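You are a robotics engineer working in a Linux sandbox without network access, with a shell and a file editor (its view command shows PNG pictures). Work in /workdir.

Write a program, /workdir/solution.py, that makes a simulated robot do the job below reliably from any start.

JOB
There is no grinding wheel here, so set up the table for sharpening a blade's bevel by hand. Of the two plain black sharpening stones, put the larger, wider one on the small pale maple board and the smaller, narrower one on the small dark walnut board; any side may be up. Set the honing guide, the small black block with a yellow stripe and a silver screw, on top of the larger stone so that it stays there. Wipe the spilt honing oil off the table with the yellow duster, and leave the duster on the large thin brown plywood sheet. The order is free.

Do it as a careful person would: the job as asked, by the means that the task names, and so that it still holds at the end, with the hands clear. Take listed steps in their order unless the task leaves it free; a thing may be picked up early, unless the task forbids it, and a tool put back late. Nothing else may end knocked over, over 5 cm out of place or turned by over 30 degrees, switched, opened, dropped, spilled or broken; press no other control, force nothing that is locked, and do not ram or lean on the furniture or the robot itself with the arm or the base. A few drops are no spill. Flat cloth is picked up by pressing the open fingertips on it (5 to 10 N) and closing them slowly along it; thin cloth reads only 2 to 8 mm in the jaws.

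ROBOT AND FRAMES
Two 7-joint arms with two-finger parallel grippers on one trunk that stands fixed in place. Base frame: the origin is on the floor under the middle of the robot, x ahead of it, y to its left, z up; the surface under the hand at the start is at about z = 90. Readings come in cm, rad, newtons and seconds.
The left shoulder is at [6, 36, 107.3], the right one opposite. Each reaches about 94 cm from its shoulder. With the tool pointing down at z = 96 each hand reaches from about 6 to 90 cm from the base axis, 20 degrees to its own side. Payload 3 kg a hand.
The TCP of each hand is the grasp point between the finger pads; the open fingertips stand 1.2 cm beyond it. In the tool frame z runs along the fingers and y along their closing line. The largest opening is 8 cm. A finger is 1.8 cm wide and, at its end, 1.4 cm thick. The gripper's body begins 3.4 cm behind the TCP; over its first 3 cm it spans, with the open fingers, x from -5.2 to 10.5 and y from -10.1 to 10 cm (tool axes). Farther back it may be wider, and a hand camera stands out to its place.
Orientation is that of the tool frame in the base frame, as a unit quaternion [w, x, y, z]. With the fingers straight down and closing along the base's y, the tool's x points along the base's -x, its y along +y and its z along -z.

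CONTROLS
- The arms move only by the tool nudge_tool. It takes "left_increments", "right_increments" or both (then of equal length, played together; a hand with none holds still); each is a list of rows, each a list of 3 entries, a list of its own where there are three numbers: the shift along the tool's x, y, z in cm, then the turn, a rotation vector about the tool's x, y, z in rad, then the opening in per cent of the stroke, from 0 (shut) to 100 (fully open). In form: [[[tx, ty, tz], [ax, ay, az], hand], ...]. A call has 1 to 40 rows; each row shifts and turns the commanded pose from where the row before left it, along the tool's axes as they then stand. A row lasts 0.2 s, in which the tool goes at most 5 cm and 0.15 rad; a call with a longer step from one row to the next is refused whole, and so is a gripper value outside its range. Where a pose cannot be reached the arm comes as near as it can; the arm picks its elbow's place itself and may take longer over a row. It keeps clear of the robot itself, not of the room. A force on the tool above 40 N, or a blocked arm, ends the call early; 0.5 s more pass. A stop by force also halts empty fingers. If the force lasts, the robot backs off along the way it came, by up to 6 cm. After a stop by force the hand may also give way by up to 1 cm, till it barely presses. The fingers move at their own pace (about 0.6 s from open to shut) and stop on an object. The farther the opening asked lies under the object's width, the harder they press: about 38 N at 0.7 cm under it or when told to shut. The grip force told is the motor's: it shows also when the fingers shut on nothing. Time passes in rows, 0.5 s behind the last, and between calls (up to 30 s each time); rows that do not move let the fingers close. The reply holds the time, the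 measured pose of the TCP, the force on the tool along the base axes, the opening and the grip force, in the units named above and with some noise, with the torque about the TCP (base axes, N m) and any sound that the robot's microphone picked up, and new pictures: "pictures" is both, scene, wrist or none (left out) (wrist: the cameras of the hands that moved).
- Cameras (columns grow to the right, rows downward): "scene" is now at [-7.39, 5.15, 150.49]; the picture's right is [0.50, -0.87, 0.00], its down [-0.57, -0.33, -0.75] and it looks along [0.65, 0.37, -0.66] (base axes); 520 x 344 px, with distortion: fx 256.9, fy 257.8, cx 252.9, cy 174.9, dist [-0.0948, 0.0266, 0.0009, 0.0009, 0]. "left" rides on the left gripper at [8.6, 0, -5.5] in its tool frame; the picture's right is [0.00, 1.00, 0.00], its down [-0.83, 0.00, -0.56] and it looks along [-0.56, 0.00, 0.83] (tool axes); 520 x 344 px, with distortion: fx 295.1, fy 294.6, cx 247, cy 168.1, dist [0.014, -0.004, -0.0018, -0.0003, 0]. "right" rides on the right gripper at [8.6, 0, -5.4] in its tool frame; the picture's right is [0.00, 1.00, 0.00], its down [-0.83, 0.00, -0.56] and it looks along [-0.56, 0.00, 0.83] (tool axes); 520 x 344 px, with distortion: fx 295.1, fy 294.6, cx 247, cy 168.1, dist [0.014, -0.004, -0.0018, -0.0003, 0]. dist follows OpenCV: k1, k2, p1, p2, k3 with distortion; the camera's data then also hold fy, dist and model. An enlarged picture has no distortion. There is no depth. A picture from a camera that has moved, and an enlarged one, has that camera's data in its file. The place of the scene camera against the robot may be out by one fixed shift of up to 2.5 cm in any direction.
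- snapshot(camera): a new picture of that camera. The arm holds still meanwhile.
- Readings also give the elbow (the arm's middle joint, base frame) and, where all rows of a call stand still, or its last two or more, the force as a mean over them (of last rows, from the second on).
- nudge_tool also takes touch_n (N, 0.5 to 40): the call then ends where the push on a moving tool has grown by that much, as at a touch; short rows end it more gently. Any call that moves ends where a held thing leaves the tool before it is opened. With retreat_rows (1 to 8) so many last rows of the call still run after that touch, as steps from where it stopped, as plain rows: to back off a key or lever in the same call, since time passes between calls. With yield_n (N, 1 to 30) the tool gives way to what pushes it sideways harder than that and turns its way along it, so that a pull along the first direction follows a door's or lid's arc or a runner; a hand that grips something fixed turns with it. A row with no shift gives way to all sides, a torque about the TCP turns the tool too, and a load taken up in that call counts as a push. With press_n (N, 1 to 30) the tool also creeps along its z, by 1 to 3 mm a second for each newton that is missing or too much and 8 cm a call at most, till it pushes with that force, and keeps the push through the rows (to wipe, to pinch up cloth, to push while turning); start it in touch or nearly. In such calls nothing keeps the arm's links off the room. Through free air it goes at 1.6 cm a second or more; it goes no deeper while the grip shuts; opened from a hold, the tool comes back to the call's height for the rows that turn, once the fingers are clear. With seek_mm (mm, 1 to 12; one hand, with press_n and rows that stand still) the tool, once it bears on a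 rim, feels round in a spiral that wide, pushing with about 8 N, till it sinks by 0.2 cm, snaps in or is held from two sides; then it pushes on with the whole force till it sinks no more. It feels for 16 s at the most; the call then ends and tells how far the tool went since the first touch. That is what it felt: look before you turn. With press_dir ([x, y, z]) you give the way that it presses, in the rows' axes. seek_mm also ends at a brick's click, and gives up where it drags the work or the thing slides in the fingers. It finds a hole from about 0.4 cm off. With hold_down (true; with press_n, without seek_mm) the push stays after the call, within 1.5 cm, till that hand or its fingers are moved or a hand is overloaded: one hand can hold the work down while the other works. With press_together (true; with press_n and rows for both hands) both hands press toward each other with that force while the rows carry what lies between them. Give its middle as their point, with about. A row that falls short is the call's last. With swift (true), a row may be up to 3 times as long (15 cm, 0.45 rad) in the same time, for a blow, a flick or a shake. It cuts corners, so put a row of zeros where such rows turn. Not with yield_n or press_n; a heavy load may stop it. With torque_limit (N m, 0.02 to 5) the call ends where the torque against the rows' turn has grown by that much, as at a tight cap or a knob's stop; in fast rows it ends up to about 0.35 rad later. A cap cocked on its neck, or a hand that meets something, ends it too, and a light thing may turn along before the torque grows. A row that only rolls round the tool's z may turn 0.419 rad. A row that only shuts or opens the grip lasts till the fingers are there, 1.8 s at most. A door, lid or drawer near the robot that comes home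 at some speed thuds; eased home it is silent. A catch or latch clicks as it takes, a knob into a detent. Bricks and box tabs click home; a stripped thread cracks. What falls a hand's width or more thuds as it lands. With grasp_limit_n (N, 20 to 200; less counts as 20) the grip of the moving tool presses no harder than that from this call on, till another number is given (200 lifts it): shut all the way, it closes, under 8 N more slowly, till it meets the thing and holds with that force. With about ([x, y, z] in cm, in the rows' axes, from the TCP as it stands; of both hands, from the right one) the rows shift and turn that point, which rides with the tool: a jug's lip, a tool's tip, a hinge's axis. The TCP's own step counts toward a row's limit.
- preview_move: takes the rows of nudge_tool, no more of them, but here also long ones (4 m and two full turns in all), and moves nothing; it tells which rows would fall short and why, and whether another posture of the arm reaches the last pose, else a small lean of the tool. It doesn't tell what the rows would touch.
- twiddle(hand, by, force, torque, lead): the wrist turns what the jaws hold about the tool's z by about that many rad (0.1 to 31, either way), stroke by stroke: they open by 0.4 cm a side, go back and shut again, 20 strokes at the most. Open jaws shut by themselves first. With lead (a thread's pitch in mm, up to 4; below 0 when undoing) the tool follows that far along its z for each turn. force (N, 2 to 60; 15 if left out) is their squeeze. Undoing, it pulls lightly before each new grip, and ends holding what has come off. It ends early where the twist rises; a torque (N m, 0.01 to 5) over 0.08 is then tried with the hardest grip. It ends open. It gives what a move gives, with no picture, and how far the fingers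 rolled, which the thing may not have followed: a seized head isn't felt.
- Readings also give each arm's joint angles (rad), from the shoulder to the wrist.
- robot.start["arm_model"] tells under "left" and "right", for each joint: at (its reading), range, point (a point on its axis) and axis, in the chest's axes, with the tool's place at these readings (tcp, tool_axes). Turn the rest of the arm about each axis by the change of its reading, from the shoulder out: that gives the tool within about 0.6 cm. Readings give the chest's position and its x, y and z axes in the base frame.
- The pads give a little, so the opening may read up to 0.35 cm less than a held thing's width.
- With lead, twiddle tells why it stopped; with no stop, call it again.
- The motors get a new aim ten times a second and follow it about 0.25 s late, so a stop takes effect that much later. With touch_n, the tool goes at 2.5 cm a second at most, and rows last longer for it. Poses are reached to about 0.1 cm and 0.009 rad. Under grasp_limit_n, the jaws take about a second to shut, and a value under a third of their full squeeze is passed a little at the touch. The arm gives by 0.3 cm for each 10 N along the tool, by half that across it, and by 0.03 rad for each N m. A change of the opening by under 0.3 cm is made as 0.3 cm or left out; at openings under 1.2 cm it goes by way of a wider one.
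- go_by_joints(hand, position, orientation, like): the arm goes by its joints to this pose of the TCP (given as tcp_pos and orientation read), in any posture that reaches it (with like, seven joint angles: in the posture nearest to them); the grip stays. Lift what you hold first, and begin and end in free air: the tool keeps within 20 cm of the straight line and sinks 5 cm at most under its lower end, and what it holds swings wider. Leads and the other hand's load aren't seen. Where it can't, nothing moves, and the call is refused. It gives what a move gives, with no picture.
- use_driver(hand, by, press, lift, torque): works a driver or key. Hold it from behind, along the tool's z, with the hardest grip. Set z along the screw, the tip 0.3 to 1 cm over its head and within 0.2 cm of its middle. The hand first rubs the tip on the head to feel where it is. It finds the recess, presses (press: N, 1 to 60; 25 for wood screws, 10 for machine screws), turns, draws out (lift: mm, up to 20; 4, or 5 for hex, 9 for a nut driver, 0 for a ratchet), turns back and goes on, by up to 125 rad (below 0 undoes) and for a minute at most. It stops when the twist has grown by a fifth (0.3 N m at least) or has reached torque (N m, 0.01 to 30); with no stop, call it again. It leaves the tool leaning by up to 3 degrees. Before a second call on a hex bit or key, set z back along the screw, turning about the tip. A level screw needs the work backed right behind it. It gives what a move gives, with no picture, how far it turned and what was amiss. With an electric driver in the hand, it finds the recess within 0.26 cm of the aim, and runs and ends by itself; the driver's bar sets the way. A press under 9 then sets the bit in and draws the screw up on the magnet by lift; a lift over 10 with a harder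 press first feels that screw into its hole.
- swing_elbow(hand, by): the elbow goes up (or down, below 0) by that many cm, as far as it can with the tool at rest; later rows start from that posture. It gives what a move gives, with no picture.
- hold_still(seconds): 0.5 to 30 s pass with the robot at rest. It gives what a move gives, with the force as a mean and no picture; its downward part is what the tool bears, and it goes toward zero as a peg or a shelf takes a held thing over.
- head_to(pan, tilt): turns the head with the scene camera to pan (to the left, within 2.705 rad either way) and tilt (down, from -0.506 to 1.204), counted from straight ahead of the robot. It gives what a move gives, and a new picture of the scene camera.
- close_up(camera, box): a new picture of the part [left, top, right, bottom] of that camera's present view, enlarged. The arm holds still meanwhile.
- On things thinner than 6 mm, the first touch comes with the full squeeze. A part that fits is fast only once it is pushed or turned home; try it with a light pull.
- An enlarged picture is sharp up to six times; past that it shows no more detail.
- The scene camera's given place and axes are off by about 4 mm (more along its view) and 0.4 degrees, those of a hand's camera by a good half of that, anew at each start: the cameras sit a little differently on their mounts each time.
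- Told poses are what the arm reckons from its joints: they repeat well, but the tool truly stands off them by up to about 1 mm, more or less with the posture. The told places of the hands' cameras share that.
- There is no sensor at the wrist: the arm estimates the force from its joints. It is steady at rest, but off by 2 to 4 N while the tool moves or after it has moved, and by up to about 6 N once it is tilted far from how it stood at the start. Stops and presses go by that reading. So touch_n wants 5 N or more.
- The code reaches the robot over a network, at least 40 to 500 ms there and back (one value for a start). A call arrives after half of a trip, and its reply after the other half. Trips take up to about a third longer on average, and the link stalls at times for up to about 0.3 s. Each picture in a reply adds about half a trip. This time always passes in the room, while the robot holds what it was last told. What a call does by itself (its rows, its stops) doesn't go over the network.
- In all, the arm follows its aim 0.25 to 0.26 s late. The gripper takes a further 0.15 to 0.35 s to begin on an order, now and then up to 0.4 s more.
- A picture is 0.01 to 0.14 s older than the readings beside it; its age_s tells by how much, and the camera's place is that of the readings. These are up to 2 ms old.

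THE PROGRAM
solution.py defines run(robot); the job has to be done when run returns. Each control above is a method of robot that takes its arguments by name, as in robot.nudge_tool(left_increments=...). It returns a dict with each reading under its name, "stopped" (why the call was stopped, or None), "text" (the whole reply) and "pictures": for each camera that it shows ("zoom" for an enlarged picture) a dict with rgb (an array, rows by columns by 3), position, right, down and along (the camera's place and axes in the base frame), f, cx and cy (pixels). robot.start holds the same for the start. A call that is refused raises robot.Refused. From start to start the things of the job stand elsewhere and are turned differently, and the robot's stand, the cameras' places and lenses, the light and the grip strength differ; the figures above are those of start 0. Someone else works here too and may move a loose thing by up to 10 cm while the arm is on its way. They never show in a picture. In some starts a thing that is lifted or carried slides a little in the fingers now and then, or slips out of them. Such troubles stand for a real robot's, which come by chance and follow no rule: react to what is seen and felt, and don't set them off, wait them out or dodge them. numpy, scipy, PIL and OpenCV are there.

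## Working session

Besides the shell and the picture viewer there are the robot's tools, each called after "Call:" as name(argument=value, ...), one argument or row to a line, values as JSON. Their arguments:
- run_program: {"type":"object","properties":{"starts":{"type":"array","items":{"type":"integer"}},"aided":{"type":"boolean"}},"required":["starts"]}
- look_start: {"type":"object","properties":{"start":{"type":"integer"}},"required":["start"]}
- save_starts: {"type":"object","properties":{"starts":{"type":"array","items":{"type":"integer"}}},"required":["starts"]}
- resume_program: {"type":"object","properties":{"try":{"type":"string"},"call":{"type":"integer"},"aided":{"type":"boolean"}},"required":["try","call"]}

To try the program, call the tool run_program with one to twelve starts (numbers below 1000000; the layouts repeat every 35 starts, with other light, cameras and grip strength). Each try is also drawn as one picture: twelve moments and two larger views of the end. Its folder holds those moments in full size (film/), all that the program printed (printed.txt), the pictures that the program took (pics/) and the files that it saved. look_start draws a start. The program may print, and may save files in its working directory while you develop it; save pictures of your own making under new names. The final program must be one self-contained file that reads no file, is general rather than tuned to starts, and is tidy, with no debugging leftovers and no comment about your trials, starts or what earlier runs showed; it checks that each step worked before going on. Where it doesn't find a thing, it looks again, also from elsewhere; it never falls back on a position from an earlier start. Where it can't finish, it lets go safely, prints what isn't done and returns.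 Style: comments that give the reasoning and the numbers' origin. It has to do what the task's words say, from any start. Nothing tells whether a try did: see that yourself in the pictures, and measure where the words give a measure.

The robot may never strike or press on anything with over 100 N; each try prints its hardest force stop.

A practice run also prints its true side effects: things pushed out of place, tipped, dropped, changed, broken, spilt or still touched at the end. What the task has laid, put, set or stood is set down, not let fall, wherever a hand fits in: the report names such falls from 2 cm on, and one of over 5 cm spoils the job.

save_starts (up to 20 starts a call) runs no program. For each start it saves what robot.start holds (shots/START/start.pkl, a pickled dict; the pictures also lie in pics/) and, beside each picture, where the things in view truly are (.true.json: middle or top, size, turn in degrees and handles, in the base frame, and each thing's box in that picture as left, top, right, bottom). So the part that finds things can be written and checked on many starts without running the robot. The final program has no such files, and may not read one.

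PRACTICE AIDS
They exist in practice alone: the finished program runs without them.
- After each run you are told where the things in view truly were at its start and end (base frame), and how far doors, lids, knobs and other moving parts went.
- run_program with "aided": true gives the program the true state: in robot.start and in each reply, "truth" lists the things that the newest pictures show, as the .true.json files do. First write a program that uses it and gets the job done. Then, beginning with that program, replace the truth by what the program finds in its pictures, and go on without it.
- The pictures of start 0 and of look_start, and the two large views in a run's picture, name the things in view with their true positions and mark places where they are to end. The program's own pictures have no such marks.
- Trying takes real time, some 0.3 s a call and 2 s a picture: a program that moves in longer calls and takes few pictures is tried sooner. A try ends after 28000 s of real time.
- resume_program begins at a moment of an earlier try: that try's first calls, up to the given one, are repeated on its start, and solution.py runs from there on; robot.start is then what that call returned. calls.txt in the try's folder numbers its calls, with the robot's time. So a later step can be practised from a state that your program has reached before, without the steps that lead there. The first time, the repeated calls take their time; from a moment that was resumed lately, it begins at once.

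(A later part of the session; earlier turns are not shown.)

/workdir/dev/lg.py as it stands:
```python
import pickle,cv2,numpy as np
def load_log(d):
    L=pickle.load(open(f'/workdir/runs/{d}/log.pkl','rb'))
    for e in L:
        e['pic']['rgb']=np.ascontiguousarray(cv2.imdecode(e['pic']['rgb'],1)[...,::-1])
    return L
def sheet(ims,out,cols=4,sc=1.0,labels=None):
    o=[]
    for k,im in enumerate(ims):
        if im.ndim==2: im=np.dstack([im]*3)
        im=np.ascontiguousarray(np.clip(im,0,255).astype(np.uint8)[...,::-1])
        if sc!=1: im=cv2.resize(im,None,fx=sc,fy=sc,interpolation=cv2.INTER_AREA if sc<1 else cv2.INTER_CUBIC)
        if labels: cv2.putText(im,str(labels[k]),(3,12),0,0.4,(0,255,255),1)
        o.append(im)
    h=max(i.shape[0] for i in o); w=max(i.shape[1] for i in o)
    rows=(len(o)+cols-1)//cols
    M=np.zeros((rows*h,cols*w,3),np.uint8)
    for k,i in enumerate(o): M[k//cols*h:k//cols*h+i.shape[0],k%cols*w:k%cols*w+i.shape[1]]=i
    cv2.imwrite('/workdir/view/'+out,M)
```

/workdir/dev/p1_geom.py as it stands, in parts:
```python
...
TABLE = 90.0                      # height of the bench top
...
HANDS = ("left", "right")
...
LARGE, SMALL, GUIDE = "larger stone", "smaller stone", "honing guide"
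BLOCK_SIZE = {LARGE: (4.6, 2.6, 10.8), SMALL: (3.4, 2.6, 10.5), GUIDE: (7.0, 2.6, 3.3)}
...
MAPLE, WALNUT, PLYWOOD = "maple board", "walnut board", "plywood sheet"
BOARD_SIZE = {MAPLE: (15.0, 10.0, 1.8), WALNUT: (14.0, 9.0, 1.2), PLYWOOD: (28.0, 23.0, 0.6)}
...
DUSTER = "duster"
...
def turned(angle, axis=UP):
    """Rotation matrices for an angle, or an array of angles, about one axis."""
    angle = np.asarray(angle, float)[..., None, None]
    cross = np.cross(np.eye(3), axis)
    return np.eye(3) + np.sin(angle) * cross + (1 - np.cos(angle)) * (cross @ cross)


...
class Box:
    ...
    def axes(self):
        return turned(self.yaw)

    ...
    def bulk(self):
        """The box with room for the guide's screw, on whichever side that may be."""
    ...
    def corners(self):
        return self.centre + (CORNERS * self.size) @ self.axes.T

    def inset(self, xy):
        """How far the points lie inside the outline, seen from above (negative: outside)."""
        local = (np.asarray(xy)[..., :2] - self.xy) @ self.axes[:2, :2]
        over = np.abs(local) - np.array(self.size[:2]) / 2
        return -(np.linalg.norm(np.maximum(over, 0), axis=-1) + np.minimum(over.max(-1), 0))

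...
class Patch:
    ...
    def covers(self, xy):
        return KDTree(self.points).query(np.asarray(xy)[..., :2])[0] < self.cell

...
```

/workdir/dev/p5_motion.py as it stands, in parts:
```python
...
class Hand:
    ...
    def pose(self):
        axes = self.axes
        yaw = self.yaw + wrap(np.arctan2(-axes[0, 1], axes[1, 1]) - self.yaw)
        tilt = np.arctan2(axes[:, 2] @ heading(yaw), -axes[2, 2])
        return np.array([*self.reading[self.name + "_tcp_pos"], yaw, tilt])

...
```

Call:
run_program(
  starts=[35,36,47,48,51,52,53,54,39,42,44,45],
  aided=true,
)

```text
start 35: the program ran to its end; ended at 20 s after 13 calls; force stops 0; side effects: none; picture: runs/006_start35/film.png
truly, at the start (base frame, cm): sharpening stone middle [37.9, 36.6, 95.4], turned -88.0 degrees; figured maple sample middle [64.0, 33.0, 90.9], turned -90.0 degrees; sharpening stone middle [38.2, 60.5, 95.2], turned 128.0 degrees; walnut cover plate middle [63.5, 47.8, 90.6], turned 154.0 degrees; honing guide middle [38.8, 9.6, 92.2], turned -158.0 degrees; yellow duster middle [57.2, 70.0, 90.4], its own corners [[44.1, 79.3, 90.6], [47.6, 58.0, 90.5], [69.7, 61.3, 90.5], [67.0, 82.0, 90.6]], 96% lying open; thin plywood offcut middle [62.0, 8.0, 90.3], turned 0.0 degrees
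truly, at the end (base frame, cm): sharpening stone middle [37.9, 36.6, 95.4], turned -88.0 degrees; figured maple sample middle [64.0, 33.0, 90.9], turned -90.0 degrees; sharpening stone middle [38.2, 60.5, 95.2], turned 128.0 degrees; walnut cover plate middle [63.5, 47.8, 90.6], turned 154.0 degrees; honing guide middle [38.8, 9.6, 92.2], turned -158.0 degrees; yellow duster middle [57.2, 70.0, 90.4], its own corners [[44.1, 79.3, 90.6], [47.6, 58.0, 90.5], [69.7, 61.3, 90.5], [67.0, 82.0, 90.6]], 96% lying open; thin plywood offcut middle [62.0, 8.0, 90.3], turned 0.0 degrees

start 36: the program ran to its end; ended at 15 s after 12 calls; force stops 0; side effects: none; picture: runs/006_start36/film.png
truly, at the start (base frame, cm): sharpening stone middle [62.1, 18.7, 95.4], turned 116.0 degrees; figured maple sample middle [72.1, -4.2, 90.9], turned -135.0 degrees; sharpening stone middle [79.6, 18.8, 95.2], turned 125.0 degrees; walnut cover plate middle [86.3, 8.0, 90.6], turned 42.0 degrees; honing guide middle [54.2, 2.9, 92.2], turned 31.0 degrees; yellow duster middle [93.5, 26.7, 90.4], its own corners [[90.8, 42.6, 90.6], [78.2, 25.1, 90.5], [96.1, 11.7, 90.5], [108.9, 28.3, 90.6]], 96% lying open; thin plywood offcut middle [53.0, -20.5, 90.3], turned -45.0 degrees
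truly, at the end (base frame, cm): sharpening stone middle [62.1, 18.7, 95.4], turned 116.0 degrees; figured maple sample middle [72.1, -4.2, 90.9], turned -135.0 degrees; sharpening stone middle [79.6, 18.8, 95.2], turned 125.0 degrees; walnut cover plate middle [86.3, 8.0, 90.6], turned 42.0 degrees; honing guide middle [54.2, 2.9, 92.2], turned 31.0 degrees; yellow duster middle [93.5, 26.7, 90.4], its own corners [[90.8, 42.6, 90.6], [78.2, 25.1, 90.5], [96.1, 11.7, 90.5], [108.9, 28.3, 90.6]], 96% lying open; thin plywood offcut middle [53.0, -20.5, 90.3], turned -45.0 degrees

start 47: the program ran to its end; ended at 13 s after 12 calls; force stops 0; side effects: none; picture: runs/006_start47/film.png
truly, at the start (base frame, cm): sharpening stone middle [46.4, 38.1, 95.4], turned -31.0 degrees; figured maple sample middle [36.5, 45.3, 90.9], turned 178.0 degrees; sharpening stone middle [36.9, 61.7, 95.2], turned 82.0 degrees; walnut cover plate middle [53.3, 53.1, 90.6], turned -7.0 degrees; honing guide middle [29.9, 14.9, 92.2], turned 35.0 degrees; yellow duster middle [42.2, 80.0, 90.4], its own corners [[29.1, 89.3, 90.6], [32.6, 68.0, 90.5], [54.7, 71.3, 90.5], [52.0, 92.0, 90.6]], 96% lying open; thin plywood offcut middle [47.0, 18.0, 90.3], turned 0.0 degrees
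truly, at the end (base frame, cm): sharpening stone middle [46.4, 38.1, 95.4], turned -31.0 degrees; figured maple sample middle [36.5, 45.3, 90.9], turned 178.0 degrees; sharpening stone middle [36.9, 61.7, 95.2], turned 82.0 degrees; walnut cover plate middle [53.3, 53.1, 90.6], turned -7.0 degrees; honing guide middle [29.9, 14.9, 92.2], turned 35.0 degrees; yellow duster middle [42.2, 80.0, 90.4], its own corners [[29.1, 89.3, 90.6], [32.6, 68.0, 90.5], [54.7, 71.3, 90.5], [52.0, 92.0, 90.6]], 96% lying open; thin plywood offcut middle [47.0, 18.0, 90.3], turned 0.0 degrees

start 48: the program ran to its end; ended at 15 s after 12 calls; force stops 0; side effects: none; picture: runs/006_start48/film.png
truly, at the start (base frame, cm): sharpening stone middle [63.6, -0.4, 95.4], turned -43.0 degrees; figured maple sample middle [69.8, -23.8, 90.9], turned 73.0 degrees; sharpening stone middle [59.1, -15.1, 95.2], turned -167.0 degrees; walnut cover plate middle [80.0, -11.3, 90.6], turned -127.0 degrees; honing guide middle [46.1, -20.9, 92.2], turned 167.0 degrees; yellow duster middle [93.5, 5.5, 90.4], its own corners [[90.8, 21.4, 90.6], [78.2, 3.8, 90.5], [96.1, -9.5, 90.5], [108.9, 7.1, 90.6]], 96% lying open; thin plywood offcut middle [53.0, -41.7, 90.3], turned -45.0 degrees
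truly, at the end (base frame, cm): sharpening stone middle [63.6, -0.4, 95.4], turned -43.0 degrees; figured maple sample middle [69.8, -23.8, 90.9], turned 73.0 degrees; sharpening stone middle [59.1, -15.1, 95.2], turned -167.0 degrees; walnut cover plate middle [80.0, -11.3, 90.6], turned -127.0 degrees; honing guide middle [46.1, -20.9, 92.2], turned 167.0 degrees; yellow duster middle [93.5, 5.5, 90.4], its own corners [[90.8, 21.4, 90.6], [78.2, 3.8, 90.5], [96.1, -9.5, 90.5], [108.9, 7.1, 90.6]], 96% lying open; thin plywood offcut middle [53.0, -41.7, 90.3], turned -45.0 degrees

start 51: the program ran to its end; ended at 13 s after 12 calls; force stops 0; side effects: none; picture: runs/006_start51/film.png
truly, at the start (base frame, cm): sharpening stone middle [60.2, -3.7, 95.4], turned 57.0 degrees; figured maple sample middle [72.1, -25.5, 90.9], turned -135.0 degrees; sharpening stone middle [66.8, -15.3, 95.2], turned 53.0 degrees; walnut cover plate middle [82.9, -6.2, 90.6], turned 40.0 degrees; honing guide middle [48.2, -15.9, 92.2], turned 30.0 degrees; yellow duster middle [93.5, 5.5, 90.4], its own corners [[90.9, 21.3, 90.6], [78.2, 3.9, 90.5], [96.2, -9.5, 90.5], [108.9, 7.0, 90.6]], 95% lying open; thin plywood offcut middle [50.6, -40.7, 90.3], turned -50.0 degrees
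truly, at the end (base frame, cm): sharpening stone middle [60.2, -3.7, 95.4], turned 57.0 degrees; figured maple sample middle [72.1, -25.5, 90.9], turned -135.0 degrees; sharpening stone middle [66.8, -15.3, 95.2], turned 53.0 degrees; walnut cover plate middle [82.9, -6.2, 90.6], turned 40.0 degrees; honing guide middle [48.2, -15.9, 92.2], turned 30.0 degrees; yellow duster middle [93.5, 5.5, 90.4], its own corners [[90.9, 21.3, 90.6], [78.2, 3.9, 90.5], [96.2, -9.5, 90.5], [108.9, 7.0, 90.6]], 95% lying open; thin plywood offcut middle [50.6, -40.7, 90.3], turned -50.0 degrees

start 52: the program ran to its end; ended at 13 s after 12 calls; force stops 0; side effects: none; picture: runs/006_start52/film.png
truly, at the start (base frame, cm): sharpening stone middle [61.2, 2.8, 95.4], turned -25.0 degrees; figured maple sample middle [70.6, -8.2, 90.9], turned 38.0 degrees; sharpening stone middle [50.9, 0.3, 95.2], turned 21.0 degrees; walnut cover plate middle [79.0, 9.7, 90.6], turned -158.0 degrees; honing guide middle [40.0, -1.2, 92.2], turned 122.0 degrees; yellow duster middle [93.5, 26.8, 90.4], its own corners [[90.8, 42.6, 90.6], [78.2, 25.1, 90.5], [96.1, 11.7, 90.5], [108.9, 28.3, 90.6]], 96% lying open; thin plywood offcut middle [53.0, -20.5, 90.3], turned -45.0 degrees
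truly, at the end (base frame, cm): sharpening stone middle [61.2, 2.8, 95.4], turned -25.0 degrees; figured maple sample middle [70.6, -8.2, 90.9], turned 38.0 degrees; sharpening stone middle [50.9, 0.3, 95.2], turned 21.0 degrees; walnut cover plate middle [79.0, 9.7, 90.6], turned -158.0 degrees; honing guide middle [40.0, -1.2, 92.2], turned 122.0 degrees; yellow duster middle [93.5, 26.8, 90.4], its own corners [[90.8, 42.6, 90.6], [78.2, 25.1, 90.5], [96.1, 11.7, 90.5], [108.9, 28.3, 90.6]], 96% lying open; thin plywood offcut middle [53.0, -20.5, 90.3], turned -45.0 degrees

start 53: the program ran to its end; ended at 13 s after 12 calls; force stops 0; side effects: none; picture: runs/006_start53/film.png
truly, at the start (base frame, cm): sharpening stone middle [28.2, 14.8, 95.4], turned 135.0 degrees; figured maple sample middle [57.9, 38.4, 90.9], turned -174.0 degrees; sharpening stone middle [28.1, 31.5, 95.2], turned -21.0 degrees; walnut cover plate middle [48.0, 60.0, 90.6], turned 92.0 degrees; honing guide middle [33.8, 36.3, 92.2], turned -107.0 degrees; yellow duster middle [47.2, 75.2, 90.5], its own corners [[34.1, 84.4, 90.6], [37.8, 63.2, 90.8], [59.5, 66.2, 90.5], [57.1, 87.1, 90.6]], 95% lying open; thin plywood offcut middle [50.7, 11.4, 90.3], turned 0.0 degrees
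truly, at the end (base frame, cm): sharpening stone middle [28.2, 14.8, 95.4], turned 135.0 degrees; figured maple sample middle [57.9, 38.4, 90.9], turned -174.0 degrees; sharpening stone middle [28.1, 31.5, 95.2], turned -21.0 degrees; walnut cover plate middle [48.0, 60.0, 90.6], turned 92.0 degrees; honing guide middle [33.8, 36.3, 92.2], turned -107.0 degrees; yellow duster middle [47.2, 75.2, 90.5], its own corners [[34.1, 84.4, 90.6], [37.8, 63.2, 90.8], [59.5, 66.2, 90.5], [57.1, 87.1, 90.6]], 95% lying open; thin plywood offcut middle [50.7, 11.4, 90.3], turned 0.0 degrees

start 54: the program ran to its end; ended at 14 s after 12 calls; force stops 0; side effects: none; picture: runs/006_start54/film.png
truly, at the start (base frame, cm): sharpening stone middle [35.2, -24.5, 95.4], turned -98.0 degrees; figured maple sample middle [72.1, -25.5, 90.9], turned -135.0 degrees; sharpening stone middle [48.9, -12.7, 95.2], turned 122.0 degrees; walnut cover plate middle [83.8, -5.6, 90.6], turned 36.0 degrees; honing guide middle [58.5, -15.3, 92.2], turned -75.0 degrees; yellow duster middle [93.7, 5.7, 90.5], its own corners [[90.8, 21.4, 90.6], [78.5, 3.5, 90.4], [95.8, -9.2, 90.5], [109.1, 7.1, 90.6]], 95% lying open; thin plywood offcut middle [49.3, -44.1, 90.3], turned 132.0 degrees
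truly, at the end (base frame, cm): sharpening stone middle [35.2, -24.5, 95.4], turned -98.0 degrees; figured maple sample middle [72.1, -25.5, 90.9], turned -135.0 degrees; sharpening stone middle [48.9, -12.7, 95.2], turned 122.0 degrees; walnut cover plate middle [83.8, -5.6, 90.6], turned 36.0 degrees; honing guide middle [58.5, -15.3, 92.2], turned -75.0 degrees; yellow duster middle [93.7, 5.7, 90.5], its own corners [[90.8, 21.4, 90.6], [78.5, 3.5, 90.4], [95.8, -9.2, 90.5], [109.1, 7.1, 90.6]], 95% lying open; thin plywood offcut middle [49.3, -44.1, 90.3], turned 132.0 degrees

start 39: the program ran to its end; ended at 15 s after 12 calls; force stops 0; side effects: none; picture: runs/006_start39/film.png
truly, at the start (base frame, cm): sharpening stone middle [33.5, 51.4, 95.4], turned 59.0 degrees; figured maple sample middle [49.0, 43.0, 90.9], turned -90.0 degrees; sharpening stone middle [42.6, 34.7, 95.2], turned 9.0 degrees; walnut cover plate middle [49.9, 62.7, 90.6], turned 157.0 degrees; honing guide middle [22.5, 17.1, 92.2], turned -113.0 degrees; yellow duster middle [42.1, 80.3, 90.5], its own corners [[28.8, 89.3, 90.6], [33.3, 68.2, 90.5], [54.1, 71.3, 90.5], [52.0, 92.0, 90.6]], 93% lying open; thin plywood offcut middle [43.0, 16.7, 90.3], turned -91.0 degrees
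truly, at the end (base frame, cm): sharpening stone middle [33.5, 51.4, 95.4], turned 59.0 degrees; figured maple sample middle [49.0, 43.0, 90.9], turned -90.0 degrees; sharpening stone middle [42.6, 34.7, 95.2], turned 9.0 degrees; walnut cover plate middle [49.9, 62.7, 90.6], turned 157.0 degrees; honing guide middle [22.5, 17.1, 92.2], turned -113.0 degrees; yellow duster middle [42.1, 80.3, 90.5], its own corners [[28.8, 89.3, 90.6], [33.3, 68.2, 90.5], [54.1, 71.3, 90.5], [52.0, 92.0, 90.6]], 93% lying open; thin plywood offcut middle [43.0, 16.7, 90.3], turned -91.0 degrees

start 42: the program ran to its end; ended at 18 s after 13 calls; force stops 0; side effects: none; picture: runs/006_start42/film.png
truly, at the start (base frame, cm): sharpening stone middle [42.9, 34.8, 95.4], turned 155.0 degrees; figured maple sample middle [64.6, 31.2, 90.9], turned 91.0 degrees; sharpening stone middle [50.4, 33.2, 95.2], turned 107.0 degrees; walnut cover plate middle [61.4, 45.8, 90.6], turned 52.0 degrees; honing guide middle [43.7, 19.2, 92.2], turned -174.0 degrees; yellow duster middle [57.2, 70.0, 90.4], its own corners [[44.1, 79.3, 90.6], [47.6, 58.0, 90.5], [69.7, 61.3, 90.5], [67.0, 82.0, 90.6]], 96% lying open; thin plywood offcut middle [62.0, 8.0, 90.3], turned 0.0 degrees
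truly, at the end (base frame, cm): sharpening stone middle [42.9, 34.8, 95.4], turned 155.0 degrees; figured maple sample middle [64.6, 31.2, 90.9], turned 91.0 degrees; sharpening stone middle [50.4, 33.2, 95.2], turned 107.0 degrees; walnut cover plate middle [61.4, 45.8, 90.6], turned 52.0 degrees; honing guide middle [43.7, 19.2, 92.2], turned -174.0 degrees; yellow duster middle [57.2, 70.0, 90.4], its own corners [[44.1, 79.3, 90.6], [47.6, 58.0, 90.5], [69.7, 61.3, 90.5], [67.0, 82.0, 90.6]], 96% lying open; thin plywood offcut middle [62.0, 8.0, 90.3], turned 0.0 degrees

start 44: the program ran to its end; ended at 15 s after 12 calls; force stops 0; side effects: none; picture: runs/006_start44/film.png
truly, at the start (base frame, cm): sharpening stone middle [42.3, -7.6, 95.4], turned -84.0 degrees; figured maple sample middle [72.1, -4.2, 90.9], turned -135.0 degrees; sharpening stone middle [56.4, 1.2, 95.2], turned 130.0 degrees; walnut cover plate middle [83.0, 6.4, 90.6], turned 78.0 degrees; honing guide middle [51.5, 13.4, 92.2], turned 72.0 degrees; yellow duster middle [93.5, 26.8, 90.4], its own corners [[90.8, 42.6, 90.6], [78.2, 25.1, 90.5], [96.1, 11.7, 90.5], [108.9, 28.3, 90.6]], 96% lying open; thin plywood offcut middle [53.0, -20.5, 90.3], turned -45.0 degrees
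truly, at the end (base frame, cm): sharpening stone middle [42.3, -7.6, 95.4], turned -84.0 degrees; figured maple sample middle [72.1, -4.2, 90.9], turned -135.0 degrees; sharpening stone middle [56.4, 1.2, 95.2], turned 130.0 degrees; walnut cover plate middle [83.0, 6.4, 90.6], turned 78.0 degrees; honing guide middle [51.5, 13.4, 92.2], turned 72.0 degrees; yellow duster middle [93.5, 26.8, 90.4], its own corners [[90.8, 42.6, 90.6], [78.2, 25.1, 90.5], [96.1, 11.7, 90.5], [108.9, 28.3, 90.6]], 96% lying open; thin plywood offcut middle [53.0, -20.5, 90.3], turned -45.0 degrees

start 45: the program ran to its end; ended at 15 s after 12 calls; force stops 0; side effects: none; picture: runs/006_start45/film.png
truly, at the start (base frame, cm): sharpening stone middle [61.9, 9.9, 95.4], turned 174.0 degrees; figured maple sample middle [73.0, -2.5, 90.9], turned -110.0 degrees; sharpening stone middle [68.1, 12.1, 95.2], turned -133.0 degrees; walnut cover plate middle [84.6, 8.3, 90.6], turned 33.0 degrees; honing guide middle [42.1, -8.8, 92.2], turned -92.0 degrees; yellow duster middle [93.5, 26.8, 90.4], its own corners [[90.8, 42.6, 90.6], [78.2, 25.1, 90.5], [96.1, 11.7, 90.5], [108.9, 28.3, 90.6]], 96% lying open; thin plywood offcut middle [53.0, -20.5, 90.3], turned -45.0 degrees; guitar drawing middle [87.9, -33.2, 90.1], its own corners [[115.2, 25.0, 91.8], [33.7, -61.4, 97.0], [61.0, -90.5, 91.9], [144.7, -4.1, 92.2]], 100% lying open; laminated neck blank middle [90.9, -38.9, 92.7], turned -132.0 degrees
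truly, at the end (base frame, cm): sharpening stone middle [61.9, 9.9, 95.4], turned 174.0 degrees; figured maple sample middle [73.0, -2.5, 90.9], turned -110.0 degrees; sharpening stone middle [68.1, 12.1, 95.2], turned -133.0 degrees; walnut cover plate middle [84.6, 8.3, 90.6], turned 33.0 degrees; honing guide middle [42.1, -8.8, 92.2], turned -92.0 degrees; yellow duster middle [93.5, 26.8, 90.4], its own corners [[90.8, 42.6, 90.6], [78.2, 25.1, 90.5], [96.1, 11.7, 90.5], [108.9, 28.3, 90.6]], 96% lying open; thin plywood offcut middle [53.0, -20.5, 90.3], turned -45.0 degrees
```

```bash
cd /workdir
cat > dev/vt.py <<'EOF'
"""helpers for vision development"""
import sys,glob,os,time,json,pickle
sys.path.insert(0,'/workdir/dev')
from lg import *
def build(*parts):
    src=''.join(open(f'/workdir/dev/{p}.py').read() for p in parts)
    return src
NAMES={'honing guide':'honing guide','figured maple sample':'maple board','walnut cover plate':'walnut board','thin plywood offcut':'plywood sheet'}
def tboxes(truth,G):
    out={}
    for t in truth or []:
        n=t['name']; name=NAMES.get(n)
        if n=='sharpening stone': name=G['LARGE'] if max(t['size'])>10.65 else G['SMALL']
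        if not name: continue
        if name in G['BOARD_SIZE']: out[name]=G['Box'](name,G['BOARD_SIZE'][name],np.array(t['centre'][:2]),np.radians(t['yaw']+90),t['foot_top_z'][0])
        else: out[name]=G['Box'](name,G['BLOCK_SIZE'][name],np.array(t['centre'][:2]),np.radians(t['yaw']),t['foot_top_z'][0])
    return out
def survey_sets():
    return sorted([os.path.basename(d) for d in glob.glob('/workdir/runs/00[56]_*')],key=lambda s:int(s.split('start')[1]))
def oil_of(truth):
    d=[t for t in truth if 'duster' in t['name']][0]; cc=np.array(d['centre'][:2]); a=0 if cc[1]>50 else -np.pi/4
    R=np.array([[np.cos(a),-np.sin(a)],[np.sin(a),np.cos(a)]]); return cc+R@[-15.4,-18.5]
EOF
python3 - <<'EOF'
import sys; sys.path.insert(0,'dev')
from vt import *
ims=[];lab=[]
for d in ('005_start2','005_start4','006_start48','006_start53','005_start9'):
    L=[e for e in load_log(d) if e['tag']!='start']
    ims+=[e['pic']['rgb'] for e in L]; lab+=[d[4:]+e['cam'] for e in L]
sheet(ims,'a.png',6,0.62,lab)
EOF
```

```text
(no output)
```

View /workdir/view/a.png

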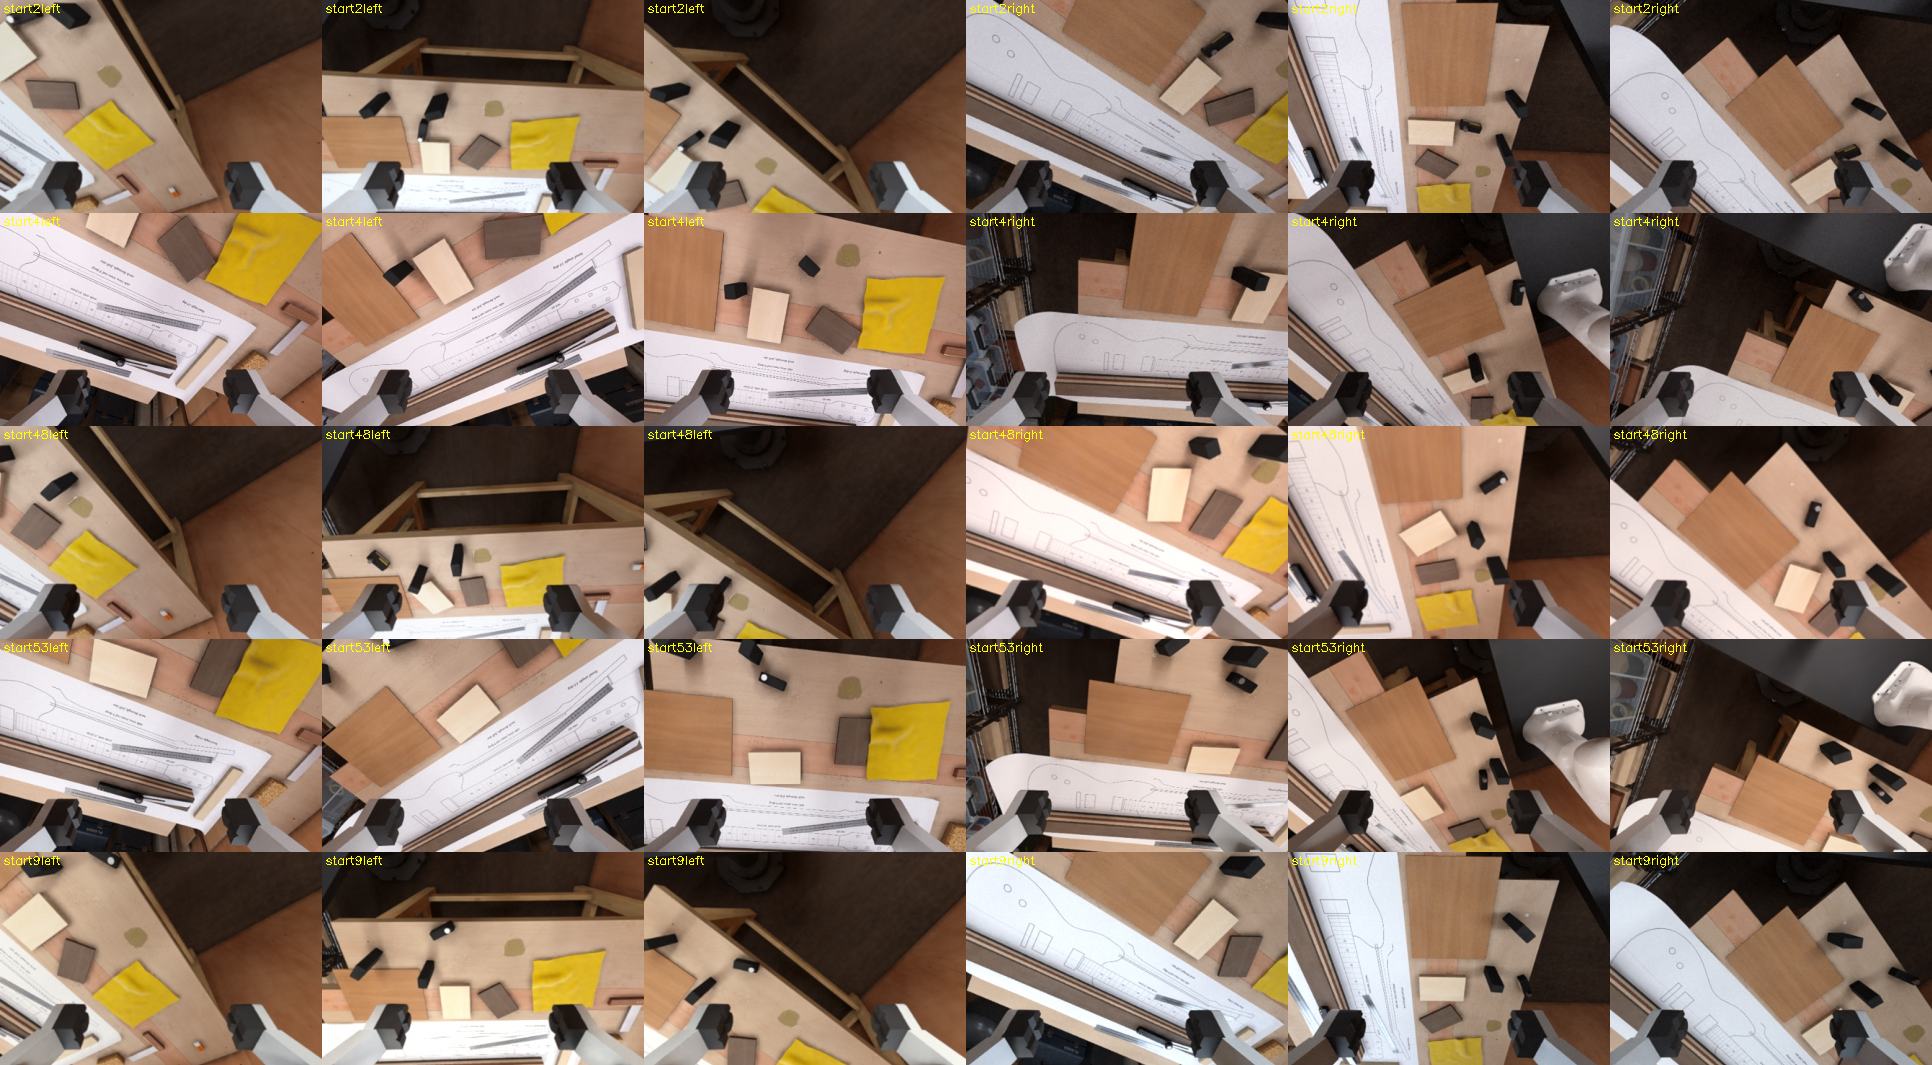

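```bash
cd /workdir; cat > dev/t_col.py <<'EOF'
from vt import *
exec(build('p1_geom','p2_arm'))
def proj(p,P):
    d=np.asarray(P,float)-p['position']; z=d@p['along']; x=d@p['right']/z; y=d@p['down']/z
    k1,k2,p1,p2,k3=p['dist']; r=x*x+y*y; g=1+k1*r+k2*r*r
    return np.stack([p['cx']+p['f']*x*g,p['cy']+p['fy']*y*g],-1)
def samp(p,P,B,own=None):
    uv=proj(p,P); ok=(uv[:,0]>5)&(uv[:,0]<514)&(uv[:,1]>5)&(uv[:,1]<243)
    for n in BLOCK_SIZE:
        if n in B and n!=own:
            h=cv2.convexHull(proj(p,B[n].bulk.corners()).astype(np.float32))
            ok&=np.array([cv2.pointPolygonTest(h,(float(u),float(v)),True)<-3 for u,v in uv])
    uv=uv[ok].round().astype(int)
    return cv2.blur(p['rgb'].astype(np.float32),(3,3))[uv[:,1],uv[:,0]]
def feat(c):
    l=np.log(c+1); return np.stack([l.mean(-1)*0+np.log(c.mean(-1)+1),l[...,0]-l[...,1],l[...,1]-l[...,2]],-1)
rng=np.random.default_rng(0); R={}; T=[]
for d in survey_sets():
    L=load_log(d); B=tboxes(L[0]['truth'],globals()); oil=oil_of(L[0]['truth'])
    du=[t for t in L[0]['truth'] if 'duster' in t['name']][0]; cc=np.array(du['centre'][:2]); a=0 if cc[1]>50 else -np.pi/4; A=turned(a)[:2,:2]
    def bf(x0,x1,y0,y1,n=300): return np.column_stack([cc+(rng.uniform((x0,y0),(x1,y1),(n,2))-(57.2,70))@A.T,np.full(n,90.)])
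    def free(P): return P[np.all([b.inset(P)<-1.5 for b in B.values()],0)&(np.linalg.norm(P[:,:2]-oil,axis=1)>5)&(np.linalg.norm(P[:,:2]-cc,axis=1)>16)]
    for e in L:
        if e['cam']=='scene': continue
        p=e['pic']; t=samp(p,free(bf(35,56,3,80)),B)
        if len(t)<25: continue
        ref=np.median(feat(t),0); T.append([*np.median(t,0),*ref])
        S={'bench':t,'plank':samp(p,free(bf(60,67,0,80)),B),'paper':samp(p,bf(78,84,0,70),B),'floor':samp(p,bf(20,28,0,70),B),
           'oil':samp(p,np.column_stack([oil+rng.uniform(-1.3,1.3,(60,2)),np.full(60,90.)]),B),'duster':samp(p,np.column_stack([cc+rng.uniform(-7,7,(100,2)),np.full(100,90.5)]),B)}
        for n,b in B.items():
            P=b.centre+(rng.uniform(-.38,.38,(100,3))*b.size)@b.axes.T
            if n in BOARD_SIZE: P[:,2]=b.top; P=P[np.linalg.norm(P[:,:2]-cc,axis=1)>15]
            S[n]=samp(p,P,B,n)
        for n,c in S.items():
            if len(c)>15: R.setdefault(n,[]).append(np.percentile(feat(c)-ref,[5,50,95],axis=0))
np.set_printoptions(precision=2,suppress=True,linewidth=200)
print('table rgb, feat pct',np.percentile(T,[0,5,50,95,100],axis=0))
for n,r in R.items():
    r=np.array(r)
    print('%-14s'%n,len(r),*['| %s med %s p5min %.2f p95max %.2f'%(k,np.percentile(r[:,1,i],[0,50,100]),np.percentile(r[:,0,i],3),np.percentile(r[:,2,i],97)) for i,k in enumerate(('L','RG','GB'))])
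EOF
cd dev; python3 t_col.py
```

```text
table rgb, feat pct [[141.39 112.72  93.22   4.76   0.11   0.1 ]
 [154.1  126.22 106.37   4.87   0.12   0.11]
 [188.89 157.64 136.44   5.09   0.17   0.14]
 [224.59 190.37 166.61   5.27   0.24   0.19]
 [237.56 213.44 193.67   5.37   0.26   0.23]]
bench          174 | L med [-0.  0.  0.] p5min -0.31 p95max 0.17 | RG med [0. 0. 0.] p5min -0.03 p95max 0.05 | GB med [0. 0. 0.] p5min -0.02 p95max 0.04
floor          122 | L med [-2.3  -1.66 -0.04] p5min -2.76 p95max 0.27 | RG med [-0.16  0.21  0.39] p5min -0.18 p95max 0.54 | GB med [-0.18  0.13  0.26] p5min -0.22 p95max 0.57
oil            80 | L med [-0.54 -0.3  -0.19] p5min -0.52 p95max -0.01 | RG med [-0.01  0.01  0.06] p5min -0.02 p95max 0.05 | GB med [0.17 0.22 0.29] p5min 0.00 p95max 0.29
larger stone   113 | L med [-2.46 -2.01 -1.24] p5min -2.58 p95max -1.13 | RG med [-0.15 -0.05  0.12] p5min -0.19 p95max 0.19 | GB med [-0.19 -0.11  0.02] p5min -0.21 p95max 0.12
maple board    119 | L med [0.18 0.29 0.52] p5min 0.17 p95max 0.41 | RG med [-0.18 -0.09 -0.05] p5min -0.16 p95max -0.04 | GB med [-0.1  -0.03 -0.  ] p5min -0.08 p95max 0.01
walnut board   92 | L med [-0.77 -0.46 -0.23] p5min -0.66 p95max -0.31 | RG med [-0.02  0.03  0.08] p5min -0.02 p95max 0.07 | GB med [-0.09 -0.02  0.03] p5min -0.08 p95max 0.02
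honing guide   123 | L med [-2.13 -1.57 -0.78] p5min -2.62 p95max 0.33 | RG med [-0.18 -0.11  0.08] p5min -0.20 p95max 0.14 | GB med [-0.21 -0.16  0.44] p5min -0.25 p95max 0.54
paper          112 | L med [0.17 0.39 0.61] p5min 0.14 p95max 0.56 | RG med [-0.25 -0.17 -0.11] p5min -0.21 p95max -0.12 | GB med [-0.2  -0.17 -0.1 ] p5min -0.21 p95max -0.11
duster         74 | L med [-0.38 -0.18  0.04] p5min -0.56 p95max 0.04 | RG med [-0.01  0.03  0.07] p5min -0.02 p95max 0.12 | GB med [0.85 1.37 2.22] p5min 0.51 p95max 2.63
smaller stone  118 | L med [-2.56 -2.08 -1.54] p5min -2.53 p95max -1.18 | RG med [-0.11 -0.04  0.15] p5min -0.18 p95max 0.17 | GB med [-0.17 -0.11  0.  ] p5min -0.22 p95max 0.07
plywood sheet  127 | L med [-0.36 -0.18  0.03] p5min -0.37 p95max -0.04 | RG med [0.13 0.15 0.18] p5min 0.12 p95max 0.20 | GB med [0.16 0.18 0.24] p5min 0.14 p95max 0.26
plank          78 | L med [-0.17 -0.02  0.14] p5min -0.27 p95max 0.19 | RG med [0.07 0.1  0.14] p5min 0.03 p95max 0.16 | GB med [0.01 0.04 0.08] p5min -0.02 p95max 0.09
```

```bash
cd /workdir
cat > dev/p3_vision.py <<'EOF'

# ------------------------------------------------------------------ seeing

CELL = 0.4            # of the plan of the bench; a pixel is about 0.17 cm from the survey's height
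PLAN = np.stack(np.meshgrid(np.arange(-10, 130, CELL), np.arange(-120, 120, CELL), indexing="ij"), -1)
EDGES = np.array([(a, a | bit) for a in range(8) for bit in (1, 2, 4) if not a & bit])
# Corners of the tip and of the link of one finger in the tool frame, y counted from its pad.
FINGER = [list(product((-1.1, 1.1), (-0.15, 2.0), (-2.0, 1.4))),
          list(product((-1.3, 1.3), (0.6, 2.6), (-1.5, 0.0))) + list(product((-1.5, 1.5), (1.6, 6.0), (-4.0, -3.0)))]


def ramp(value, zero, one):
    return np.clip((value - zero) / (one - zero), 0, 1)


def near(value, middle, width):
    """1 within `width` of the middle, fading to 0 at twice that."""
    return ramp(np.abs(value - middle), 2 * width, width)


def disc(radius):
    return cv2.getStructuringElement(cv2.MORPH_ELLIPSE, (2 * round(radius) + 1,) * 2)


def morph(mask, how, radius):
    return cv2.morphologyEx(mask.astype(np.uint8), how, disc(radius)) > 0


def largest_part(mask):
    labels, count = ndimage.label(mask)
    return labels == 1 + np.bincount(labels.ravel())[1:].argmax() if count else mask


def on_plan(mask, xy):
    """The plan's values at these places."""
    index = np.clip(np.round((xy[..., :2] - PLAN[0, 0]) / CELL).astype(int), 0, np.array(mask.shape) - 1)
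    return mask[index[..., 0], index[..., 1]]


class View:
    """A picture of a hand's camera, freed of distortion, with its colours taken relative to
    the bench's wood so that exposure and colour cast drop out:
    light = log of brightness, red = log of R/G, yellow = log of G/B."""

    def __init__(self, picture, hand):
        self.position = np.array(picture["position"], float)
        self.axes = np.column_stack([picture[key] for key in ("right", "down", "along")])
        self.lens = np.array([[picture["f"], 0, picture["cx"]], [0, picture["fy"], picture["cy"]], [0, 0, 1]])
        rgb = cv2.GaussianBlur(picture["rgb"].astype(np.float32), (0, 0), 0.8) + 1
        layers = cv2.undistort(np.dstack([rgb, np.ones_like(rgb[..., 0])]), self.lens, np.array(picture["dist"]))
        rgb, self.valid = np.maximum(layers[..., :3], 1), layers[..., 3] > 0.99
        for part, side in product(FINGER, (-1, 1)):
            points = (np.array(part) + (0, hand.width / 2, 0)) * (1, side, 1)
            self.valid &= ~self.outline(hand.pose[:3] + points @ hand.axes.T)
        self.colour = np.log(np.dstack([rgb.mean(2), rgb[..., 0] / rgb[..., 1], rgb[..., 1] / rgb[..., 2]]))
        rows, columns = np.indices(self.valid.shape)
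        rays = np.dstack([columns, rows, np.ones_like(rows)]) @ (self.axes @ np.linalg.inv(self.lens)).T
        self.ground = self.position[:2] + rays[..., :2] * (TABLE - self.position[2]) / np.minimum(rays[..., 2:], -0.05)
        self.light = self.red = self.yellow = None

    def project(self, points):
        seen = (points - self.position) @ self.axes
        return seen[..., :2] / np.maximum(seen[..., 2:], 0.5) * self.lens.diagonal()[:2] + self.lens[:2, 2]

    def outline(self, points):
        """The pixels that a convex body with these corners covers."""
        mask = np.zeros(self.valid.shape, np.uint8)
        cv2.fillConvexPoly(mask, cv2.convexHull(np.round(self.project(points)).astype(np.int32)), 1)
        return mask > 0

    def sample(self, image, xy, height):
        """The image's values at a grid of places; 0 outside the picture."""
        points = np.dstack([xy, np.broadcast_to(height, xy.shape[:2])])
        return cv2.remap(image.astype(np.float32), self.project(points).astype(np.float32), None, cv2.INTER_LINEAR)

    def balance(self, tint, where=True):
        """Takes the bench's brightness from the pixels of its tint, a (red, yellow) pair."""
        wood = self.valid & where & (np.abs(self.colour[..., 1:] - tint) < 0.04).all(2) & (self.colour[..., 0] > 4.2)
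        light = np.percentile(self.colour[wood, 0], 60) if wood.sum() > 500 else 5.1
        self.light, self.red, self.yellow = np.moveaxis(self.colour - (light, *tint), 2, 0).astype(np.float32)
        return self

    def likeness(self, what):
        """From 0 to 1, how much each pixel looks like that. The limits lie midway between the
        materials' (light, red, yellow): bench (0, 0, 0), its reddish plank (0, .10, .04), paper
        (.4, -.17, -.17), maple (.3, -.09, -.03), walnut (-.45, .03, -.02), plywood (-.2, .15, .18),
        oil (-.3, .01, .22), duster (-.2, .03, over .8), black (under -1.2)."""
        light, red, yellow = self.light, self.red, self.yellow
        if what in BLOCK_SIZE:
            return ramp(light, -0.8, -1.2)
        return {
            "wood": lambda: ramp(light, -0.6, -0.4) * near(red, 0.04, 0.08) * near(yellow, 0.015, 0.05),
            "paper": lambda: ramp(light, -0.3, 0) * ramp(yellow, -0.06, -0.11),
            "oil": lambda: ramp(light, -1.0, -0.7) * near(red, 0.01, 0.05) * near(yellow, 0.27, 0.11),
            DUSTER: lambda: ramp(light, -1.7, -1.3) * ramp(yellow, 0.4, 0.7) * ramp(red, 0.35, 0.25),
            MAPLE: lambda: ramp(red - 0.15 * light, -0.03, -0.09) * ramp(yellow, -0.14, -0.08) * ramp(light, -0.6, -0.3),
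            WALNUT: lambda: ramp(light, -0.17, -0.37) * near(red, 0.03, 0.07) * near(yellow, -0.02, 0.06),
            PLYWOOD: lambda: ramp(light, -0.9, -0.6) * near(red, 0.18, 0.07) * near(yellow, 0.22, 0.08),
        }[what]()


def bench_tint(views):
    """The commonest tint near that of pale wood, (.17, .14) give or take .05 of colour cast."""
    colours = np.vstack([view.colour[view.valid & (view.colour[..., 0] > 4.5), 1:] for view in views])
    counts, *ticks = np.histogram2d(*colours.T, bins=80, range=[(0, 0.4)] * 2)
    tints = np.stack(np.meshgrid(*(t[:-1] + 0.0025 for t in ticks), indexing="ij"), -1)
    weight = ndimage.gaussian_filter(counts, 2.5) * np.exp(-((tints - (0.17, 0.14)) ** 2).sum(-1) / (2 * 0.06 ** 2))
    return tints.reshape(-1, 2)[weight.argmax()]
EOF
cat >> dev/vt.py <<'EOF'
from types import SimpleNamespace as NS
from scipy.spatial.transform import Rotation as _R
def mkhand(e):
    r=e['reading']; c=e['cam']; q=r[c+'_orientation']
    return NS(width=r[c+'_gripper_width'],pose=np.array(r[c+'_tcp_pos']),axes=_R.from_quat([*q[1:],q[0]]).as_matrix(),name=c)
EOF
cat > dev/t_v1.py <<'EOF'
from vt import *
exec(build('p1_geom','p2_arm','p3_vision'))
ims=[]
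for d,ix in (('004_start0',(12,26,29,39)),('004_start13',(11,12,22,29))):
    L=load_log(d); tint={c:bench_tint([View(e['pic'],mkhand(e)) for e in L[3:9] if e['cam']==c]) for c in HANDS}; print(tint)
    for i in ix:
        e=L[i]; v=View(e['pic'],mkhand(e)).balance(tint[e['cam']])
        im=e['pic']['rgb'].astype(float); im[~v.valid]=im[~v.valid]*.6+(0,90,0); ims.append(im)
        o=np.zeros(im.shape)+40
        for w,c in ((LARGE,(0,0,255)),(MAPLE,(255,255,255)),(WALNUT,(255,0,255)),(PLYWOOD,(255,100,0)),(DUSTER,(255,255,0)),('oil',(0,255,0))):
            k=v.likeness(w)[...,None]; o=o*(1-k)+k*c
        ims.append(o)
sheet(ims,'a.png',4,0.85)
EOF
cd dev; python3 t_v1.py
```

```text
{'left': array([0.1625, 0.1375]), 'right': array([0.1675, 0.1275])}
{'left': array([0.1025, 0.0775]), 'right': array([0.1675, 0.1325])}
```

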